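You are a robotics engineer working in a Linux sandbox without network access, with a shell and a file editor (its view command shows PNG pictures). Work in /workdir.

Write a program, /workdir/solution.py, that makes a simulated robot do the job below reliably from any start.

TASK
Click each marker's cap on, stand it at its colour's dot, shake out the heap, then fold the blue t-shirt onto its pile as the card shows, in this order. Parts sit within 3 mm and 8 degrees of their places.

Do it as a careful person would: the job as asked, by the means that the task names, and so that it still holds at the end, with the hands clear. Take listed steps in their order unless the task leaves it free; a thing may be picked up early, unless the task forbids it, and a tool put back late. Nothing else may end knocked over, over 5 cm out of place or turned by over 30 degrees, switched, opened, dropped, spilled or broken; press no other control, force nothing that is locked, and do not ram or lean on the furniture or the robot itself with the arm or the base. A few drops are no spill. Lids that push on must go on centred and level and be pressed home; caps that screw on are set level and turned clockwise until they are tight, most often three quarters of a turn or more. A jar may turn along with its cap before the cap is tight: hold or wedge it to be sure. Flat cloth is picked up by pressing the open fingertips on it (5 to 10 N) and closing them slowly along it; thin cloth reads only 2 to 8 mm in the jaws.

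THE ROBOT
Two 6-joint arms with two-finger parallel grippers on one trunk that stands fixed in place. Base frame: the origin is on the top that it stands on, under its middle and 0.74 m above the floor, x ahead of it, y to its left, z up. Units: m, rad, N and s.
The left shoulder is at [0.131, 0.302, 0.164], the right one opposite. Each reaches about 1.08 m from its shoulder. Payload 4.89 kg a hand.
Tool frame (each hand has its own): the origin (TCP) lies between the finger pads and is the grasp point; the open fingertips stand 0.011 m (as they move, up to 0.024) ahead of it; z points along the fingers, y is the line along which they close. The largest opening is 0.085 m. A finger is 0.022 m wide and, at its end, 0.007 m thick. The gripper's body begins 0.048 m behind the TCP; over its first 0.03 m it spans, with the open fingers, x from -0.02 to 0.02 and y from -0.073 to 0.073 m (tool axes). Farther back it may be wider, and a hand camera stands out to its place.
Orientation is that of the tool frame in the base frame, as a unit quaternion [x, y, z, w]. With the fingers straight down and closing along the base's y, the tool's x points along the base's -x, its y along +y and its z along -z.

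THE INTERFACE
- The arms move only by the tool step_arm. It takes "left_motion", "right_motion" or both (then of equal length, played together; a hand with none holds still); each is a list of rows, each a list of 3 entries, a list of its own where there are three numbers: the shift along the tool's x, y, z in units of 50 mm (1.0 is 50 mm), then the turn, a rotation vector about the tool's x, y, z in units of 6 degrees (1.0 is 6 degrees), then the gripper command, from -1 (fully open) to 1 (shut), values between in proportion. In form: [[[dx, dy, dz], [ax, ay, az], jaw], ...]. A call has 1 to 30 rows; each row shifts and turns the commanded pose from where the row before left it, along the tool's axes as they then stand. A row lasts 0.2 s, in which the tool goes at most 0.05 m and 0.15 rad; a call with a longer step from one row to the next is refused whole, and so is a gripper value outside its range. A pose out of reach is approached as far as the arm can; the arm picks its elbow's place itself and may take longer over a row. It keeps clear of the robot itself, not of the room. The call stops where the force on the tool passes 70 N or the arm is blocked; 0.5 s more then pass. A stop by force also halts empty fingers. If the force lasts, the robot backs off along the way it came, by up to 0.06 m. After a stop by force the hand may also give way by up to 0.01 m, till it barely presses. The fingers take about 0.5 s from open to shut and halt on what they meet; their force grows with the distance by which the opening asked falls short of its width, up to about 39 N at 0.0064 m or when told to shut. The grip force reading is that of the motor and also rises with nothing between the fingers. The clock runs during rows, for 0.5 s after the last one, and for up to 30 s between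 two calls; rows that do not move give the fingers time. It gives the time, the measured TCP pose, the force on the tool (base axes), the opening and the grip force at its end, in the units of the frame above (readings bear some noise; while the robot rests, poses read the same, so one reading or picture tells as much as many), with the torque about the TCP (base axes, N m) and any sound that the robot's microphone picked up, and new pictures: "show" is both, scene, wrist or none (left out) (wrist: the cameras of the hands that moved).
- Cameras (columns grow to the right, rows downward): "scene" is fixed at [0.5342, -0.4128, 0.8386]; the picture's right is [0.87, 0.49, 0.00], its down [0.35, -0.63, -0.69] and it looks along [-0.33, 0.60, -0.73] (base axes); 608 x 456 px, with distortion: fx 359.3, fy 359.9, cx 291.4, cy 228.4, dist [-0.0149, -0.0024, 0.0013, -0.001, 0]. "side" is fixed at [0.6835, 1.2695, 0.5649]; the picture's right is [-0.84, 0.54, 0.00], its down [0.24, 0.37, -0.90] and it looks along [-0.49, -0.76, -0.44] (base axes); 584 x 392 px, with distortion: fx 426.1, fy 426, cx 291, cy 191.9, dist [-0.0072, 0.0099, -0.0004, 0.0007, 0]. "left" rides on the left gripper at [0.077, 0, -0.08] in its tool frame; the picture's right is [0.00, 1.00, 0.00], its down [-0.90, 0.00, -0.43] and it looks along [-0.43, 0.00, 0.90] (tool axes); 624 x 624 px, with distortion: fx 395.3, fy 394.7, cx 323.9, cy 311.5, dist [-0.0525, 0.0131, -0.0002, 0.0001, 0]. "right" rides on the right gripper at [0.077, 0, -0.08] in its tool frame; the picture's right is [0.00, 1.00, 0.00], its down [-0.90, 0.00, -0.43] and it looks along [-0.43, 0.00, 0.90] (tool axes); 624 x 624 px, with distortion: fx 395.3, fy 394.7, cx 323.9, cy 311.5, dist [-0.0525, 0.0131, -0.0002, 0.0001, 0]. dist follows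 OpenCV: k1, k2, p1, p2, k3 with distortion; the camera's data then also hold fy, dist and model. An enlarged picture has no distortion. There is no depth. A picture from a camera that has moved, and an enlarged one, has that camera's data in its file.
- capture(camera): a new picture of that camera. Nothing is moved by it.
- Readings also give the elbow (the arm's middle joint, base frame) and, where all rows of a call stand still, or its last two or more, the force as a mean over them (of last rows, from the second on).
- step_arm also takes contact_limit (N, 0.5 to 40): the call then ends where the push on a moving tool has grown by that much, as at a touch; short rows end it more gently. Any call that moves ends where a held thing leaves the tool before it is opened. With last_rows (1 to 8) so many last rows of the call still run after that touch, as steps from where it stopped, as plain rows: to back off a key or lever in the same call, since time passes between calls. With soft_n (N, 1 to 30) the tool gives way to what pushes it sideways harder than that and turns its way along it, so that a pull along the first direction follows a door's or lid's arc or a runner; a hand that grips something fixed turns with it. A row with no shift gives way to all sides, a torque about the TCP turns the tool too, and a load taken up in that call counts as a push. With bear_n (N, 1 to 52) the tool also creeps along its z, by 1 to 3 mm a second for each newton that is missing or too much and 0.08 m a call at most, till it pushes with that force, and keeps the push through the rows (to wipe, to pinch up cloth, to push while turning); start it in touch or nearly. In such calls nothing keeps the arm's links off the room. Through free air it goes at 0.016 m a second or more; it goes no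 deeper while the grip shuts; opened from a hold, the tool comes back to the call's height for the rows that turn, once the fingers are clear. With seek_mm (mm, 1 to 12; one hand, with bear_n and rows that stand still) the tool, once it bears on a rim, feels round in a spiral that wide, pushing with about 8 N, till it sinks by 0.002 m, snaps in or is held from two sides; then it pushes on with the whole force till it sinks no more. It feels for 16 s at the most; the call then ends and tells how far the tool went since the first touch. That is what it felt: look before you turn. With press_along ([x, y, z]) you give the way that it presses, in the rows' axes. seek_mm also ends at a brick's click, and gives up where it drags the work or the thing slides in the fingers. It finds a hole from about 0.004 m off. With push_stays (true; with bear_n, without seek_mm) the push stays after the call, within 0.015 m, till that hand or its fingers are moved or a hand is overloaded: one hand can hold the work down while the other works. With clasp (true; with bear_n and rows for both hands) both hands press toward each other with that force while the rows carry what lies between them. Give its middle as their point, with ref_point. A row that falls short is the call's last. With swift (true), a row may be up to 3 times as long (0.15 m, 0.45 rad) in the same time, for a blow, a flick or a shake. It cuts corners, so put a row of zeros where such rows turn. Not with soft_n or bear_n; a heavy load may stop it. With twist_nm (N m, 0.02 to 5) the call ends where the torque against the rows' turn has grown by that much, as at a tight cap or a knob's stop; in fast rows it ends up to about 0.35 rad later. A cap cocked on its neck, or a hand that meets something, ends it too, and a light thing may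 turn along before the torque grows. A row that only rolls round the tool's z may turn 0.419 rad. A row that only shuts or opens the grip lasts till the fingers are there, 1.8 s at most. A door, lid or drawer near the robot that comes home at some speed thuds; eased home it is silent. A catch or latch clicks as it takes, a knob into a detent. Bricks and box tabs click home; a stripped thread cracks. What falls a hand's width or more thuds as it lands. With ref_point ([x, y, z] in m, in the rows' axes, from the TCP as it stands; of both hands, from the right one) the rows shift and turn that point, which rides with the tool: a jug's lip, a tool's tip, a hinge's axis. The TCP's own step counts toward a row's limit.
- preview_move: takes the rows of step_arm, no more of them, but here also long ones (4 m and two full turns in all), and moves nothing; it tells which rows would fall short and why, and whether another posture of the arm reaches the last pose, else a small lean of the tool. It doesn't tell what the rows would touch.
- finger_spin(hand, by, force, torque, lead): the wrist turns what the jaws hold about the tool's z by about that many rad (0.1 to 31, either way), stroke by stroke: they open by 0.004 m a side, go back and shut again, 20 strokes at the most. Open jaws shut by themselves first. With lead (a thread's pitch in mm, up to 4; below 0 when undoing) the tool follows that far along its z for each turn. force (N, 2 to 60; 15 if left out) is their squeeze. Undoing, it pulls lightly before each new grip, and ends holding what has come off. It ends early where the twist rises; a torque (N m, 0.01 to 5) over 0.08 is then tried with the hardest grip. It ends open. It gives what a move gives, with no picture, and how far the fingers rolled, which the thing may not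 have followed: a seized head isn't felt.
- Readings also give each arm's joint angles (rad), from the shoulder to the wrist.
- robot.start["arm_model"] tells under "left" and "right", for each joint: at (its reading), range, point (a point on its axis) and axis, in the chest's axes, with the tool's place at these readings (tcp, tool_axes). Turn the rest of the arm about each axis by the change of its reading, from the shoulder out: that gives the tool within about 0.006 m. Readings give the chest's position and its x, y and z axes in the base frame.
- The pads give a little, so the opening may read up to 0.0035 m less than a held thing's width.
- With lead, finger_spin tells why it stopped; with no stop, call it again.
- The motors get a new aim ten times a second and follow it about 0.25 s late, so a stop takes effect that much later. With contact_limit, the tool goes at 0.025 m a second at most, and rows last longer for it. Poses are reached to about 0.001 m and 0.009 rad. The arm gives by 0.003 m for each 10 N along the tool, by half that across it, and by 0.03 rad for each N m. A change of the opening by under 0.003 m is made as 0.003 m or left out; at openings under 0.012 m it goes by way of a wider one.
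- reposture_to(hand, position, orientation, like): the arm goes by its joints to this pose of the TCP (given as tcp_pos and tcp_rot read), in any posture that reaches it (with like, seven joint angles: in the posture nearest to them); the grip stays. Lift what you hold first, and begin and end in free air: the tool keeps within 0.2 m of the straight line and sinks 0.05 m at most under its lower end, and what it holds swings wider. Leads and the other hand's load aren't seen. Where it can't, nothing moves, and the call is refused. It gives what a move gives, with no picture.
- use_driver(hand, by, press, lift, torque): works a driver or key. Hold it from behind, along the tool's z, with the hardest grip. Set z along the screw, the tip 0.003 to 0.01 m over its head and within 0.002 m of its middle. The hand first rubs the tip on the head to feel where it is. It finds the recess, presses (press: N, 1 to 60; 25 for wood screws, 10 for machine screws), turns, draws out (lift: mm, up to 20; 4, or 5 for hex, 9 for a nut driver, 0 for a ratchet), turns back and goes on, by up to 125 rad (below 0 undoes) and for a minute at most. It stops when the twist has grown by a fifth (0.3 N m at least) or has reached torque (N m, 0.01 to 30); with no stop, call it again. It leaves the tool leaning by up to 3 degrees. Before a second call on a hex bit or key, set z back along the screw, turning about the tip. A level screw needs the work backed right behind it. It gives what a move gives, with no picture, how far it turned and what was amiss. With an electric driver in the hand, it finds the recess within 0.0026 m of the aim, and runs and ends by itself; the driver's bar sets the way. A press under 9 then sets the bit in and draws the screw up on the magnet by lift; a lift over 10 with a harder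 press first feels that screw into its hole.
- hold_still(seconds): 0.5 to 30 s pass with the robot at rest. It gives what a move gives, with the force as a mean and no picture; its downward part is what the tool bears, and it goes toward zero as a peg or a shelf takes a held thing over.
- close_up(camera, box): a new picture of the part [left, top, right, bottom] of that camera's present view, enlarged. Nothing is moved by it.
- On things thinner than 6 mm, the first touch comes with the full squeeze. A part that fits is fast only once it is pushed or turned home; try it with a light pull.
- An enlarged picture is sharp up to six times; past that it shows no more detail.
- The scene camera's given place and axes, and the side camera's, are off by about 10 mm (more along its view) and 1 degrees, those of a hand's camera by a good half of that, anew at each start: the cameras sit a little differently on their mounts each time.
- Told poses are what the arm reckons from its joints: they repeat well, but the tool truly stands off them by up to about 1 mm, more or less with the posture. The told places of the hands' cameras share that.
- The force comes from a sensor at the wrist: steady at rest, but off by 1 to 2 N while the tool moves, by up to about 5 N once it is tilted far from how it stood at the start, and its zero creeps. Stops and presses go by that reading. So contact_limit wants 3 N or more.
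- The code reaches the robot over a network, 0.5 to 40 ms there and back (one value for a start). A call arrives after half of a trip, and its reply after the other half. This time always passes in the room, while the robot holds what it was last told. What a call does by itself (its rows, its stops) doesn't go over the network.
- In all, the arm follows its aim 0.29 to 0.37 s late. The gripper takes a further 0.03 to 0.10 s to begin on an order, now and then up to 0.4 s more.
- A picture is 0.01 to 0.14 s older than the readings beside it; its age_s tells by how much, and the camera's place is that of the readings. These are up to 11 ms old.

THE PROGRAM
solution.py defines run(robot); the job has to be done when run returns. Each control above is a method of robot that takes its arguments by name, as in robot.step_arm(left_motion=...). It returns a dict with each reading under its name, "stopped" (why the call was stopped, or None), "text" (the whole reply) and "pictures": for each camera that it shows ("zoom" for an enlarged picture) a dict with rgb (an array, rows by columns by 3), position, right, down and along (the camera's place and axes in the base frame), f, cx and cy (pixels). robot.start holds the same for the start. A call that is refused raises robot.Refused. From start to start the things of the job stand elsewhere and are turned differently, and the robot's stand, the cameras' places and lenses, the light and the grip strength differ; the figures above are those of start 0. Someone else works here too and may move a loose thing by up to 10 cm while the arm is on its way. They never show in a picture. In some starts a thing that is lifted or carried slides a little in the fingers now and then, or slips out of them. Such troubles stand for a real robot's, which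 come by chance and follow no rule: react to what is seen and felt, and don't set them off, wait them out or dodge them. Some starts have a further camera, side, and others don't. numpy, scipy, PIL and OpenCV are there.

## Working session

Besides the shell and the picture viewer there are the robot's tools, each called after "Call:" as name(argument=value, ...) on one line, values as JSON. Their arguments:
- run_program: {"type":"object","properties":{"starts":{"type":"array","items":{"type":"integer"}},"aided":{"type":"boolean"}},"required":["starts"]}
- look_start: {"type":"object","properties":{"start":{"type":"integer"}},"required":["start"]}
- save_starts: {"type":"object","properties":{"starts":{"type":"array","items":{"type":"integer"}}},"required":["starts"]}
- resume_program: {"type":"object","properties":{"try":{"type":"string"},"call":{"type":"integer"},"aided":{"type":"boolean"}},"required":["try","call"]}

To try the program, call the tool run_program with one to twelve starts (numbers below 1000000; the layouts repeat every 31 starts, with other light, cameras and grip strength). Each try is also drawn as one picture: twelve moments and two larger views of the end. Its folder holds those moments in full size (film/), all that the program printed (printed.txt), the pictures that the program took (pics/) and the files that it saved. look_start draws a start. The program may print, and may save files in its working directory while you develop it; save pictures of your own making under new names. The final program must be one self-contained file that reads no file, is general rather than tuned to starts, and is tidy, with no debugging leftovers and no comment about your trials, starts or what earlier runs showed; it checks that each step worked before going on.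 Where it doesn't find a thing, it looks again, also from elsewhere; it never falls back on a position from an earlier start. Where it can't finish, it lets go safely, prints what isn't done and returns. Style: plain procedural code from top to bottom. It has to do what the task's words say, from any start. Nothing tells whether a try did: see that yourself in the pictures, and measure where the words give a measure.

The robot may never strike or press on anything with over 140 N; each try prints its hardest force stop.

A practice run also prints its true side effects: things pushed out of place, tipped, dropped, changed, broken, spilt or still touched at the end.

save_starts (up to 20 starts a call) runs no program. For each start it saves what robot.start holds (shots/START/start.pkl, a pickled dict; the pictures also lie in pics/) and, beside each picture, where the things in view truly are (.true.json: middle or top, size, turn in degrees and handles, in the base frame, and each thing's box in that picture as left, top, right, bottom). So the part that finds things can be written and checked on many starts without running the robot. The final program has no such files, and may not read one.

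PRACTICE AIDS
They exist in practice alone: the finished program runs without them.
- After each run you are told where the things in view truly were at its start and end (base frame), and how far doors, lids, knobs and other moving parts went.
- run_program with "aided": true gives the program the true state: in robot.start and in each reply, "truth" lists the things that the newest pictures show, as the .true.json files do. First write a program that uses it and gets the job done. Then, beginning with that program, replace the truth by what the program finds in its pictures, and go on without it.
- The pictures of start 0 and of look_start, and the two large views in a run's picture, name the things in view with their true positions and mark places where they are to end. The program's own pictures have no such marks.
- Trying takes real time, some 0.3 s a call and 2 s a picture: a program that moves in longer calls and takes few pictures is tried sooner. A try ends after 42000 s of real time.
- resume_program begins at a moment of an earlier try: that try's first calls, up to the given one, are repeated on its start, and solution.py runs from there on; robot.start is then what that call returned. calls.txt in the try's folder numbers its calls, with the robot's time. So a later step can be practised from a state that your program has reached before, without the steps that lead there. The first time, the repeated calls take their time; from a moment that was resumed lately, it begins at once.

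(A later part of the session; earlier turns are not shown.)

```bash
cd /workdir; cat src/base.py src/kin.py src/cam.py src/dbg.py
```

```text
import itertools
import math
import numpy as np
import cv2
from scipy import ndimage
from scipy.optimize import least_squares
from scipy.spatial.transform import Rotation as Rot

HANDS = ("left", "right")
X, Y, Z = np.eye(3)
DEG = math.pi / 180
OTHER = {"left": "right", "right": "left"}
OPEN = 0.085
ARM_BASE = np.array([0.06, -0.42, 0.164])
CAMERA = np.array([0.077, 0.0, -0.08])
COLOURS = ("red", "yellow", "green", "purple")
BLOCK_TOP = 0.049
S = {}


class Stuck(Exception):
    pass


def unit(v):
    v = np.asarray(v, float)
    return v / max(np.linalg.norm(v), 1e-12)


def vec(x, y, z):
    return np.array([x, y, z], float)


def at(p, z):
    return vec(p[0], p[1], z)


def flat(angle):
    return vec(math.cos(angle), math.sin(angle), 0)


def spin(axis, angle):
    return cv2.Rodrigues(unit(axis) * angle)[0]


def frame(z, y):
    z = unit(z)
    y = np.asarray(y, float)
    y = unit(y - z * (y @ z))
    return np.column_stack([np.cross(y, z), y, z])


def tool(heading=0.0, tilt=0.0):
    """Fingers leaning from straight down toward the heading (degrees); the camera rides on the heading's side."""
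    return spin(Z, heading * DEG) @ spin(Y, -tilt * DEG) @ frame(-Z, -Y)


def begin(robot):
    S.update(robot=robot, last=robot.start, rods={}, laid={}, shift=np.zeros(3), jaw={h: -1.0 for h in HANDS}, mount={h: np.zeros(6) for h in HANDS},
             table=np.array([[-0.28, -0.53], [0.52, 0.95]]))
    S["block moved"], S["pile moved"] = np.zeros((2, 3))


def call(name, **kw):
    reply = getattr(S["robot"], name)(**kw)
    if "left_tcp_pos" in reply:
        S["last"] = reply
    return reply


def pose(hand):
    r = S["last"]
    return np.array(r[hand + "_tcp_pos"], float), Rot.from_quat(r[hand + "_tcp_rot"]).as_matrix()


def opening(hand):
    return S["last"][hand + "_gripper_width"]


def force(hand):
    return np.array(S["last"][hand + "_contact_force"], float)


def jaw_of(width):
    return float(np.clip(1 - 2 * width / OPEN, -1, 1))


def tip_ahead(width):
    return float(np.interp(width, [0, 0.02, 0.04, 0.06, OPEN], [0.0235, 0.024, 0.022, 0.018, 0.010]))


def line(a, b, n):
    (p, R), (q, Q) = a[:2], b[:2]
    w = Rot.from_matrix(R.T @ Q).as_rotvec()
    return [(p + (q - p) * k / n, R @ Rot.from_rotvec(w * k / n).as_matrix(), *b[2:]) for k in range(1, n + 1)]


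def rows_between(a, b, step, turn):
    return int(max(1, math.ceil(np.linalg.norm(b[0] - a[0]) / step), math.ceil(Rot.from_matrix(a[1].T @ b[1]).magnitude() / turn)))


def play(paths, **kw):
    count = max(len(p) for p in paths.values())
    rows = {}
    for hand, path in paths.items():
        path = list(path) + [path[-1]] * (count - len(path))
        p, R = pose(hand)
        rows[hand] = []
        for q, Q, *width in path:
            if width:
                S["jaw"][hand] = jaw_of(width[0])
            rows[hand].append([(R.T @ (q - p) / 0.05).tolist(), (Rot.from_matrix(R.T @ Q).as_rotvec() / (6 * DEG)).tolist(), S["jaw"][hand]])
            p, R = q, Q
    for i in range(0, count, 30):
        reply = call("step_arm", **{h + "_motion": r[i:i + 30] for h, r in rows.items()}, **kw)
        if reply["stopped"] and "contact_limit" in kw:
            return reply
        if reply["stopped"]:
            raise Stuck("a move was stopped: " + reply["stopped"])
    if "out of reach" in reply["text"] and any(np.linalg.norm(pose(h)[0] - path[-1][0]) > 0.012 for h, path in paths.items()):
        raise Stuck("an arm fell short of its goal")
    return reply


def through(stops, step=0.048, turn=0.145):
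    """Rows for both hands through a list of stops; each stop maps hands to (place, axes[, opening])."""
    hands = [h for h in HANDS if any(h in s for s in stops)]
    now = {h: pose(h) for h in hands}
    paths = {h: [] for h in hands}
    for stop in stops:
        goal = {h: (np.array(stop[h][0], float), *stop[h][1:]) if h in stop else now[h][:2] for h in hands}
        n = max(rows_between(now[h], goal[h], stop.get("step", step), turn) for h in hands)
        for h in hands:
            paths[h] += line(now[h], goal[h], max(n, stop.get("rows", 1)))
        now = goal
    return paths


def go(*stops, step=0.048, turn=0.145, **kw):
    goal = {h: kw.pop(h) for h in HANDS if h in kw}
    return play(through(list(stops) or [goal], step, turn), **kw)


FIXED = np.array([[[0.085, -0.217, 0], [0.485, 0.213, 0.009]], [[0.083, -0.217, 0], [0.487, -0.206, 0.021]], [[0.083, 0.202, 0], [0.487, 0.213, 0.021]],
                  [[0.093, 0.023, 0], [0.161, 0.193, BLOCK_TOP]], [[0.22, -0.032, 0], [0.475, 0.19, 0.052]]])
# For each part of an arm, from the shoulder to the fingers: its count of spheres, their radius, and the radius that the robot itself keeps clear.
LINKS = np.array([(3, 0.074, 0.093), (8, 0.06, 0.072), (2, 0.064, 0.089), (10, 0.048, 0.05), (4, 0.046, 0.053), (2, 0.046, 0.053), (6, 0.044, 0.043),
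                  (2, 0.028, 0.022), (2, 0.018, 0.018), (1, 0.012, 0.03)])
ARM_RADII, GUARD_RADII = np.repeat(LINKS[:, 1:], LINKS[:, 0].astype(int), axis=0).T
OWN_GUARDS = GUARD_RADII[:, None] + GUARD_RADII
GUARDS = OWN_GUARDS + 0.005
GUARDS[:29, [34, -1]] += 0.028
GUARDS = np.maximum(GUARDS, GUARDS.T)


def dot(a, b):
    return (a * b).sum(-1, keepdims=True)


def arm(hand, p, R):
    """The arm's posture for tool poses: its last joint's angle, its margin to the joint limits, and the middles of spheres that cover it."""
    mirror = vec(1, 1 if hand == "right" else -1, 1)
    x, y, z, p = R[..., 0] * mirror, R[..., 1] * mirror, R[..., 2] * mirror, p * mirror
    wrist = p - 0.242 * z
    to_x, to_y = dot(wrist - ARM_BASE, X), dot(wrist - ARM_BASE, Y)
    swing = np.arctan2(to_y, to_x) - np.arcsin(np.minimum(1.0, 0.134 / np.hypot(to_x, to_y)))
    out, side = np.cos(swing) * X + np.sin(swing) * Y, np.cos(swing) * Y - np.sin(swing) * X
    link = np.cross(z, side)
    link = link / np.sqrt(dot(link, link) + 1e-12)
    knuckle = wrist - 0.1 * link
    far, high = dot(knuckle - ARM_BASE, out), dot(knuckle - ARM_BASE, Z)
    bend = np.arccos(np.clip((far ** 2 + high ** 2 - 0.425 ** 2 - 0.392 ** 2) / (2 * 0.425 * 0.392), -1, 1))
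    lift = np.arctan2(far, high) - np.arctan2(0.392 * np.sin(bend), 0.425 + 0.392 * np.cos(bend))
    pitch = lift + bend + np.arctan2(dot(link, Z), dot(link, out))
    roll = np.arctan2(dot(x, np.cross(link, z)), -dot(x, link))
    margins = [bend - 0.3, 2.8 - bend, lift + 1.6, pitch + 1.1, 4.7 - pitch, np.arccos(np.minimum(np.abs(dot(z, side)), 1)) - 0.3, 3.0 - np.abs(roll),
               swing + 2.85, np.hypot(to_x, to_y) - 0.15]
    upper = np.sin(lift) * out + np.cos(lift) * Z
    elbow = ARM_BASE + 0.425 * upper
    links = [(ARM_BASE + 0.065 * side, ARM_BASE + 0.143 * side), (ARM_BASE - 0.035 * upper + 0.149 * side, elbow + 0.01 * upper + 0.1 * side),
             (elbow - 0.01 * upper + 0.08 * side, elbow - 0.028 * upper + 0.16 * side), (elbow + 0.005 * side, knuckle - 0.13 * side), (knuckle - 0.135 * side, knuckle - 0.01 * side),
             (knuckle + 0.025 * link, knuckle + 0.068 * link), (wrist - 0.025 * z, wrist + 0.16 * z), (p + 0.04 * x - 0.10 * z, p + 0.08 * x - 0.095 * z),
             (p - 0.055 * y - 0.052 * z, p + 0.055 * y - 0.052 * z), (p, p)]
    middles = np.concatenate([np.linspace(a, b, int(n), axis=-2) for (a, b), n in zip(links, LINKS[:, 0])], axis=-2) * mirror
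    return roll[..., 0] * mirror[1], np.min(margins, axis=0)[..., 0], middles


def hand_balls(p, R, width):
    """Spheres that cover the fingers, the gripper's body and its camera."""
    tip, half = tip_ahead(width), width / 2
    finger = [(x * (0.011 - r), half + r, tip - back, r) for back, r in [(0.0036, 0.0036), (0.011, 0.004), (0.02, 0.006), (0.032, 0.008)] for x in (-1, 0, 1)]
    finger += [(0, half + 0.016, tip - 0.05, 0.014), (0, 0.04 + 0.3 * half, -0.055, 0.02), (0, 0.02, -0.07, 0.022)]
    balls = np.array(finger + [(x, -y, z, r) for x, y, z, r in finger] + [(0, 0, -0.11, 0.044), (0, 0, -0.16, 0.044), (0.08, 0, -0.09, 0.028), (0.05, 0, -0.10, 0.025)])
    return p[..., None, :] + balls[:, :3] @ np.swapaxes(R, -1, -2), balls[:, 3]


def boxes():
    placed = FIXED + S["shift"]
    placed[3] += S["block moved"]
    placed[4] += S["pile moved"]
    return placed


def clutter(centres, radii, but=(), tall=False):
    """How far these spheres keep from the table and from what is on it, or only from the tall things."""
    x, y, z = np.moveaxis(centres, -1, 0)
    outside = np.maximum(boxes()[:, 0] - centres[..., None, :], centres[..., None, :] - boxes()[:, 1])
    far = [(np.linalg.norm(np.maximum(outside, 0), axis=-1) + np.minimum(outside.max(-1), 0)).min(-1)]
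    if not tall:
        far += [z + 0.04 * (y > S["table"][1, 1] + radii), np.hypot(x, y) - np.where(z < 0.14, 0.056, 0.03), np.hypot(x - ARM_BASE[0], np.abs(y) + ARM_BASE[1]) - 0.08]
    for key, rod in S["rods"].items():
        if key not in but and (rod["kind"] == "standing" or not tall):
            reach = rod["length"] / 2 - 0.005
            along = np.clip(dot(centres - rod["centre"], rod["axis"]), -reach, reach + 0.03 * (rod["kind"] == "marker"))
            far.append(np.linalg.norm(centres - rod["centre"] - along * rod["axis"], axis=-1) - 0.01)
    return (np.min(far, axis=0) - radii).min(-1)


def apart(c, d, guards=GUARDS):
    """The gap between two sets of spheres; by default, those of the two arms."""
    squares = dot(c, c) + np.swapaxes(dot(d, d), -1, -2) - 2 * c @ np.swapaxes(d, -1, -2)
    return (np.sqrt(np.maximum(squares, 0)) - guards).min((-1, -2))


def gaps(margin, c):
    """How far an arm keeps from its limits, the walls, the table, the things on it, itself and the robot's fixed parts."""
    (x, y, z), r, (low, high) = np.moveaxis(c[..., :-1, :], -1, 0), ARM_RADII[:-1], S["table"]
    bases = np.hypot(np.hypot(x - ARM_BASE[0], np.abs(y) + ARM_BASE[1]), np.maximum(z - 0.18, 0)) - r - 0.072
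    around = np.min([x - low[0], y - low[1], z + 0.04 * (y > high[1] + r), np.hypot(x, y) - np.where(z - r / 2 < 0.12, 0.055, 0.028)], axis=0) - r
    itself = apart(c[..., 26:, :], c[..., :11, :], OWN_GUARDS[26:, :11])
    return np.min([margin / 2, around.min(-1), bases[..., 20:].min(-1), clutter(c[..., :-1, :], r, tall=True), itself], axis=0)


def room(hand, p, R, other=None):
    _, margin, c = arm(hand, p, R)
    return np.minimum(gaps(margin, c), apart(c, arm(OTHER[hand], *(other or pose(OTHER[hand]))[:2])[2]))


def stacked(poses):
    return np.array([q[0] for q in poses]), np.array([q[1] for q in poses])


def sweep(hand, a, b, n):
    """n poses from a to b on a straight line; the tool rolls the way round that its last joint allows."""
    (p, R), (q, Q) = a[:2], b[:2]
    first, last = arm(hand, p, R)[0], arm(hand, q, Q)[0]
    lean = np.cross(R[:, 2], Q[:, 2])
    angle = math.atan2(np.linalg.norm(lean), R[:, 2] @ Q[:, 2])
    parts = np.arange(1, n + 1) / n
    poses = [(p + (q - p) * t, spin(lean, angle * t) @ R) for t in parts]
    rolls = first + (last - first) * parts - arm(hand, *stacked(poses))[0]
    return [(place, axes @ spin(Z, roll), *b[2:]) for (place, axes), roll in zip(poses, rolls)]


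def route(hand, now, stops):
    """Rows from a pose through the stops, short enough for the tool's speed."""
    path = []
    for stop in stops:
        n = rows_between(now, stop, 0.048, 0.14)
        while True:
            leg = sweep(hand, now, stop, n)
            if all(rows_between(a, b, 0.049, 0.148) == 1 for a, b in zip([now] + leg, leg)) or n > 90:
                break
            n += max(1, n // 4)
        path, now = path + leg, stop
    return path


def leeway(hand, poses, other):
    """For each pose, the room that the arm has and how far the hand keeps from the things on the table."""
    p, R = stacked(poses)
    return np.minimum(room(hand, p, R, other), clutter(*hand_balls(p, R, max(opening(hand), *poses[-1][2:], 0))))


def free_way(hand, start, goal, other, high):
    """Rows through free air between two poses: straight if there is room, else by ever wider detours. None if there is no way."""
    enough = min(0.015, max(leeway(hand, [start, goal], other).min(), 0) - 0.003)
    best, dice, (halfway, axes) = (enough - 0.008, None), np.random.default_rng(0), sweep(hand, start, goal[:2], 2)[0]
    for wide in [0, *np.linspace(0.04, 0.45, 150)]:
        level = high + dice.uniform(0, wide / 2)
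        first, last = ([(at(p, level), R, *width)] * bool(p[2] < level - 0.002) for p, R, *width in (start[:2], goal))
        place = halfway + wide * unit(dice.normal(size=3))
        middle = [(at(place, max(place[2], level)), spin(dice.normal(size=3), dice.uniform(0, 1.5 * wide)) @ axes)] * bool(wide)
        if wide and leeway(hand, middle, other)[0] < enough:
            continue
        path = route(hand, start, first + middle + last + [goal])
        best = max(best, (leeway(hand, path, other).min(), path), key=lambda b: b[0])
        if best[0] >= enough:
            break
    return best[1]


def travel(hand, p, R, *width, high=0.0):
    path = free_way(hand, pose(hand), (np.array(p, float), R, *width), pose(OTHER[hand]), high)
    if path is None:
        raise Stuck(f"the {hand} arm finds no free way")
    return play({hand: path})


def rest():
    return vec(0.42, -0.06, 0.28) + S["shift"], tool(130, 10)


def approach(goals):
    """The hands through free air to their poses: together if there is room, else one after the other."""
    paths = {h: route(h, pose(h), [g]) for h, g in goals.items()}
    if len(paths) == 2:
        count = max(len(p) for p in paths.values())
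        paths = {h: p + p[-1:] * (count - len(p)) for h, p in paths.items()}
        if min(leeway(h, paths[h], stacked(paths[OTHER[h]])).min() for h in HANDS) > 0.01:
            return play(paths)
    moves = list(goals.items())
    for order in [moves, moves[::-1], [("right", rest())] + sorted(moves, key=lambda move: move[0])][:len(moves) * 2 - 1]:
        now, paths = {h: pose(h) for h in HANDS}, []
        for hand, goal in order:
            paths.append(room(hand, *goal[:2], now[OTHER[hand]]) > 0 and free_way(hand, now[hand], goal, now[OTHER[hand]], 0.08))
            now[hand] = goal
            if not paths[-1]:
                break
        else:
            return [play({hand: path}) for (hand, _), path in zip(order, paths)]
    raise Stuck("the arms find no free way")


def view(picture, hand):
    """A hand camera's picture with its lens, its told place, and the tool's axes when it was taken."""
    u, _, vt = np.linalg.svd(np.column_stack([picture["right"], picture["down"], picture["along"]]))
    lens = np.array([[picture["f"], 0, picture["cx"]], [0, picture.get("fy", picture["f"]), picture["cy"]], [0, 0, 1.0]])
    v = {"hand": hand, "rgb": picture["rgb"], "lens": lens, "dist": np.array(picture.get("dist", np.zeros(5)), float),
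         "told": (np.array(picture["position"], float), u @ vt)}
    return mounted(v, S["mount"][hand])


def mounted(v, mount):
    place, axes = v["told"]
    return dict(v, place=place + axes @ mount[:3], axes=axes @ cv2.Rodrigues(mount[3:])[0])


def snap(hand):
    return view(S["robot"].capture(camera=hand)["pictures"][hand], hand)


def project(v, points):
    local = (np.reshape(points, (-1, 3)) - v["place"]) @ v["axes"]
    xy = local[:, :2] / np.maximum(local[:, 2:], 1e-3)
    r2 = np.minimum((xy ** 2).sum(1, keepdims=True), 2.0)
    k1, k2, p1, p2, _ = v["dist"]
    x, y = xy[:, :1], xy[:, 1:]
    xy = xy * (1 + k1 * r2 + k2 * r2 ** 2) + np.hstack([2 * p1 * x * y + p2 * (r2 + 2 * x * x), p1 * (r2 + 2 * y * y) + 2 * p2 * x * y]) * (r2 < 2)
    return xy * v["lens"][[0, 1], [0, 1]] + v["lens"][:2, 2]


def rays(v, pixels):
    n = cv2.undistortPoints(np.array(pixels, float).reshape(-1, 1, 2), v["lens"], v["dist"]).reshape(-1, 2)
    return np.column_stack([n, np.ones(len(n))]) @ v["axes"].T


def on_level(v, pixels, z):
    d = rays(v, pixels)
    return v["place"] + d * (z - v["place"][2]) / d[:, 2:]


def warp(v, grid, layer=None):
    """The picture, or a layer of its size, laid onto a grid of points; black where the picture ends."""
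    uv = project(v, grid).reshape(*grid.shape[:2], 2).astype(np.float32)
    return cv2.remap(v["rgb"] if layer is None else layer, uv[..., 0], uv[..., 1], cv2.INTER_LINEAR)


def from_above(v, corner, size, z, cell):
    xs, ys = (corner[k] + cell * np.arange(round(size[k] / cell)) for k in (0, 1))
    return warp(v, np.stack(np.meshgrid(xs, ys, [z], indexing="ij"), -1)[:, :, 0]), None


def sample(v, points):
    return warp(v, np.reshape(points, (1, -1, 3)))[0].astype(float)


def aim(target, R, distance, across=0.0, up=0.0):
    """The tool pose from which its camera sees the target clear of the fingers."""
    return np.array(target, float) - R @ (CAMERA + distance * unit([up - 0.17, across, 1])), R


def chroma(rgb):
    logs = np.log(np.asarray(rgb, np.float32) + 6)
    return logs[..., 0] - logs[..., 1], logs[..., 2] - logs[..., 1]


def tinted(rgb, colour):
    a, b = chroma(rgb)
    tests = {"red": (a + 0.6 * b > 0.45) & (b < 0.15), "yellow": (a + b < np.interp(rgb[..., 1], [180, 235], [-0.48, -0.28])) & (a > -0.1),
             "green": (a + 0.5 * b < -0.55) & (a < -0.2) & (b < -0.15), "purple": (b > 0.28) & (a > 0.12),
             "blue": (b > 0.08) & (b - a > 0.3) & (a < 0), "white": (np.abs(a - 0.03) < 0.13) & (np.abs(b + 0.04) < 0.2)}
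    return tests[colour] & (np.max(rgb, axis=-1) > (70 if colour == "white" else 22))


def blobs(v, colour):
    """The pixels of each patch of that colour."""
    mask = ndimage.binary_opening(tinted(cv2.GaussianBlur(v["rgb"], (0, 0), 0.7), colour))
    labels, _ = ndimage.label(ndimage.binary_fill_holes(ndimage.binary_closing(mask)))
    found = [np.argwhere(labels[box] == k + 1)[:, ::-1] + [box[1].start, box[0].start] for k, box in enumerate(ndimage.find_objects(labels))]
    return [b for b in found if len(b) > 25]


def ring(centre, axis, radius, n=16):
    u = unit(np.cross(axis, Z if abs(axis[2]) < 0.9 else X))
    t = np.arange(n)[:, None] * 2 * math.pi / n
    return centre + radius * (np.cos(t) * u + np.sin(t) * np.cross(axis, u))


def find_dots(v):
    """The pixel of each colour's dot: a small round patch on a white strip."""
    dots = {}
    for colour in COLOURS:
        for blob in blobs(v, colour):
            points = on_level(v, blob, BLOCK_TOP)
            middle, spread = points.mean(0), np.sqrt(np.linalg.eigvalsh(np.cov(points[:, :2].T)))
            whole = blob.min() > 1 and blob.max() < len(v["rgb"]) - 2
            if whole and 0.002 < spread[0] and spread[1] < min(0.0045, 1.25 * spread[0]):
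                if tinted(sample(v, ring(middle, Z, 0.0095)), "white").mean() > 0.5:
                    dots[colour] = project(v, middle)[0]
    return dots


def fit_mounts(views):
    """Where the hand cameras truly sit and where the dots are, from several views of the dots."""
    seen = [(v, find_dots(v)) for v in views]
    first = [np.median([on_level(v, d[c], BLOCK_TOP)[0] for v, d in seen if c in d], axis=0) for c in COLOURS]

    def misses(x):
        mounts, dots = dict(zip(HANDS, x[:12].reshape(2, 6))), dict(zip(COLOURS, x[12:].reshape(4, 3)))
        out = [(project(mounted(v, mounts[v["hand"]]), dots[c])[0] - d[c]) / 0.7 for v, d in seen for c in d]
        return np.concatenate(out + [x[:12] / np.tile([0.005, 0.005, 0.012] + [0.01] * 3, 2), (x[14::3] - BLOCK_TOP) / 0.001])

    fit = least_squares(misses, np.r_[np.zeros(12), np.ravel(first)], x_scale=0.01, loss="soft_l1", f_scale=2.0)
    S["mount"] = dict(zip(HANDS, fit.x[:12].reshape(2, 6)))
    S["dots"] = dict(zip(COLOURS, fit.x[12:].reshape(4, 3)))
    return float(np.sqrt(np.mean(fit.fun ** 2)))

import time as _time, os as _os, re as _re, builtins as _b
_T0 = _time.time()
_m = _re.search(r"start(\d+)", _os.getcwd())
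START = int(_m.group(1)) if _m else int(_os.environ.get("START", 0))
np.set_printoptions(precision=3, suppress=True, linewidth=200)
_LOG = open("log.txt", "w") if _m else None


def print(*a, **k):
    _b.print(*a, file=_LOG, flush=True)


def say(tag=""):
    r = S["last"]
    print(f"[{tag}] t={r['time']} wall={_time.time() - _T0:.0f}", *[f"| {h[0]} {np.round(r[h + '_tcp_pos'], 3).tolist()} F{r[h + '_contact_force']} w{r[h + '_gripper_width']:.4f}" for h in HANDS])


def shot(*cams):
    out = None
    for c in cams:
        r = S["robot"].capture(camera=c)
        for t in r.get("truth") or []:
            if t["name"] == "blue t-shirt":
                out = t
    if out:
        print("   truth", out["own_corners"], out["neck"], out["lies_open"], out["top_z"])
    return out


_call = call


def call(name, **kw):
    r = _call(name, **kw)
    extra = [l for l in r["text"].splitlines() if not _re.match(r"(time|left_|right_|chest|stopped in row|left joints|right joints|head pan|stops so far)", l)]
    if extra and _LOG:
        print("   ##", name, " | ".join(extra)[:300], [np.round(np.r_[r[h + "_tcp_pos"], r[h + "_tcp_rot"]], 3).tolist() for h in HANDS] if "meet" in r["text"] else "")
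    return r


import pickle as _pickle
_count = [0]
_snap = snap
TRUTH = [None]


def snap(hand, tag=""):
    r = S["robot"].capture(camera=hand)
    v = view(r["pictures"][hand], hand)
    t = [t for t in r.get("truth") or [] if t["name"] == "blue t-shirt"]
    TRUTH[0] = t[0] if t else None
    if tag:
        _count[0] += 1
        if t:
            print("   truth", tag, t[0].get("own_corners"), t[0].get("neck"), t[0].get("lies_open"), t[0].get("top_z"))
        if _LOG:
            _pickle.dump(dict(v=v, truth=TRUTH[0], shift=S["shift"], poses={h: pose(h) for h in HANDS}, all=r.get("truth")), open(f"v{_count[0]:02d}_{tag}.pkl", "wb"))
    return v


def fake_markers():
    for colour in COLOURS:
        S["rods"][colour, "standing"] = dict(kind="standing", colour=colour, length=0.142, centre=at(S["dots"][colour] - 0.0283 * X, 0.088), axis=Z)


def quick_setup():
    if _LOG:
        set_up_cameras()
    else:
        T = {t["name"]: t for t in S["robot"].start["truth"]}
        S["shift"] = at(np.array(T["class board"]["centre"][:2]) - [0.285, -0.002], 0)
        S["table"] = np.array([[-0.33, -0.63], [0.52, 0.80]]) + S["shift"][:2]
        S["dots"] = {c: vec(0.1475, 0.048 + 0.04 * k, 0.049) + S["shift"] for k, c in enumerate(COLOURS)}
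        park("left"); park("right")
    fake_markers()


def keep(tag, views):
    _count[0] += 1
    t = TRUTH[0]
    say(tag)
    if t:
        print("   truth", tag, {k: v for k, v in t.items() if k not in ("name", "box", "centre")})
    if _LOG:
        _pickle.dump(dict(views=views, v=views[0], truth=t, shift=S["shift"], mount=S["mount"], poses={h: pose(h) for h in HANDS}), open(f"v{_count[0]:02d}_{tag}.pkl", "wb"))


def resume_setup(path):
    d = _pickle.load(open("/workdir/runs/" + path, "rb"))
    S["shift"] = d["shift"]
    S["table"] = np.array([[-0.33, -0.63], [0.52, 0.80]]) + S["shift"][:2]
    for v in d["views"]:
        place, axes = v["told"]
        S["mount"][v["hand"]] = np.r_[axes.T @ (v["place"] - place), cv2.Rodrigues(axes.T @ v["axes"])[0].ravel()]
    S["mount"].update(d.get("mount", {}))
    S["dots"] = {c: vec(0.1475, 0.048 + 0.04 * k, 0.049) + S["shift"] for k, c in enumerate(COLOURS)}
    fake_markers()
    pretend_slid()
    for h in HANDS:
        S["jaw"][h] = 1.0 if opening(h) < 0.012 else jaw_of(opening(h))


def pretend_slid():
    S["block moved"] = -Y * max(0, S["shift"][1] - 0.01 - S["shift"][0] / 3)
    for rod in S["rods"].values():
        rod["centre"] = rod["centre"] + S["block moved"]


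_FILM = []


def film(tag, cams=HANDS, box=(130, 190, 520, 580)):
    if not _LOG or not cams:
        return
    for c in sorted(cams, key=str):
        if c in HANDS:
            im = S["robot"].capture(camera=c)["pictures"][c]["rgb"][box[1]:box[3], box[0]:box[2]]
        else:
            im = S["robot"].close_up(camera=c[0], box=list(c[1]))["pictures"]["zoom"]["rgb"]
        im = cv2.resize(np.ascontiguousarray(im[:, :, ::-1]), (260, 260), interpolation=cv2.INTER_AREA)
        cv2.putText(im, f"{tag} {c[0]}"[:30], (3, 14), 0, 0.45, (0, 255, 255), 1)
        _FILM.append(im)
    n = 6
    rows = _FILM + [np.zeros_like(_FILM[0])] * (-len(_FILM) % n)
    cv2.imwrite("sheet.png", np.vstack([np.hstack(rows[i:i + n]) for i in range(0, len(rows), n)]))


RUN = int(_re.search(r"runs/(\d+)", _os.getcwd()).group(1)) if _m else int(_os.environ.get("RUN", 0))


def old_map(path, z=0.003):
    resume_setup(path)
    return cloth_map(_pickle.load(open("/workdir/runs/" + path, "rb"))["views"], z)


def guarded(f):
    try:
        f()
    except Exception as e:
        import traceback
        print("CRASH", traceback.format_exc()[-700:])
        say("end")


def truth(tag, hand="left"):
    snap(hand)
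    t = TRUTH[0]
    print("   truth", tag, *(f"{h[0]} {tip_of(h)} {lean_of(h).round()}" for h in HANDS), *([t["own_corners"][:2], t["neck"], t["top_z"]] if t else []))


def oblique():
    approach({"right": lookout("right", vec(0.35, 0.081, 0.06) + S["shift"], 0.36, (100, 120, 80), ASIDE, (65, 55))})
    v = snap("right")
    if _LOG:
        cv2.imwrite("oblique.png", v["rgb"][:, :, ::-1])


def more_views(tag):
    views = []
    for heading, tilt in [(180, 25), (150, 12), (105, 25)]:
        approach({"right": lookout("right", vec(0.35, 0.081, 0.06) + S["shift"], 0.33, (heading, heading + 15), ASIDE, (tilt, tilt + 10))})
        views.append(glance("right", False))
    keep(tag, views)
```

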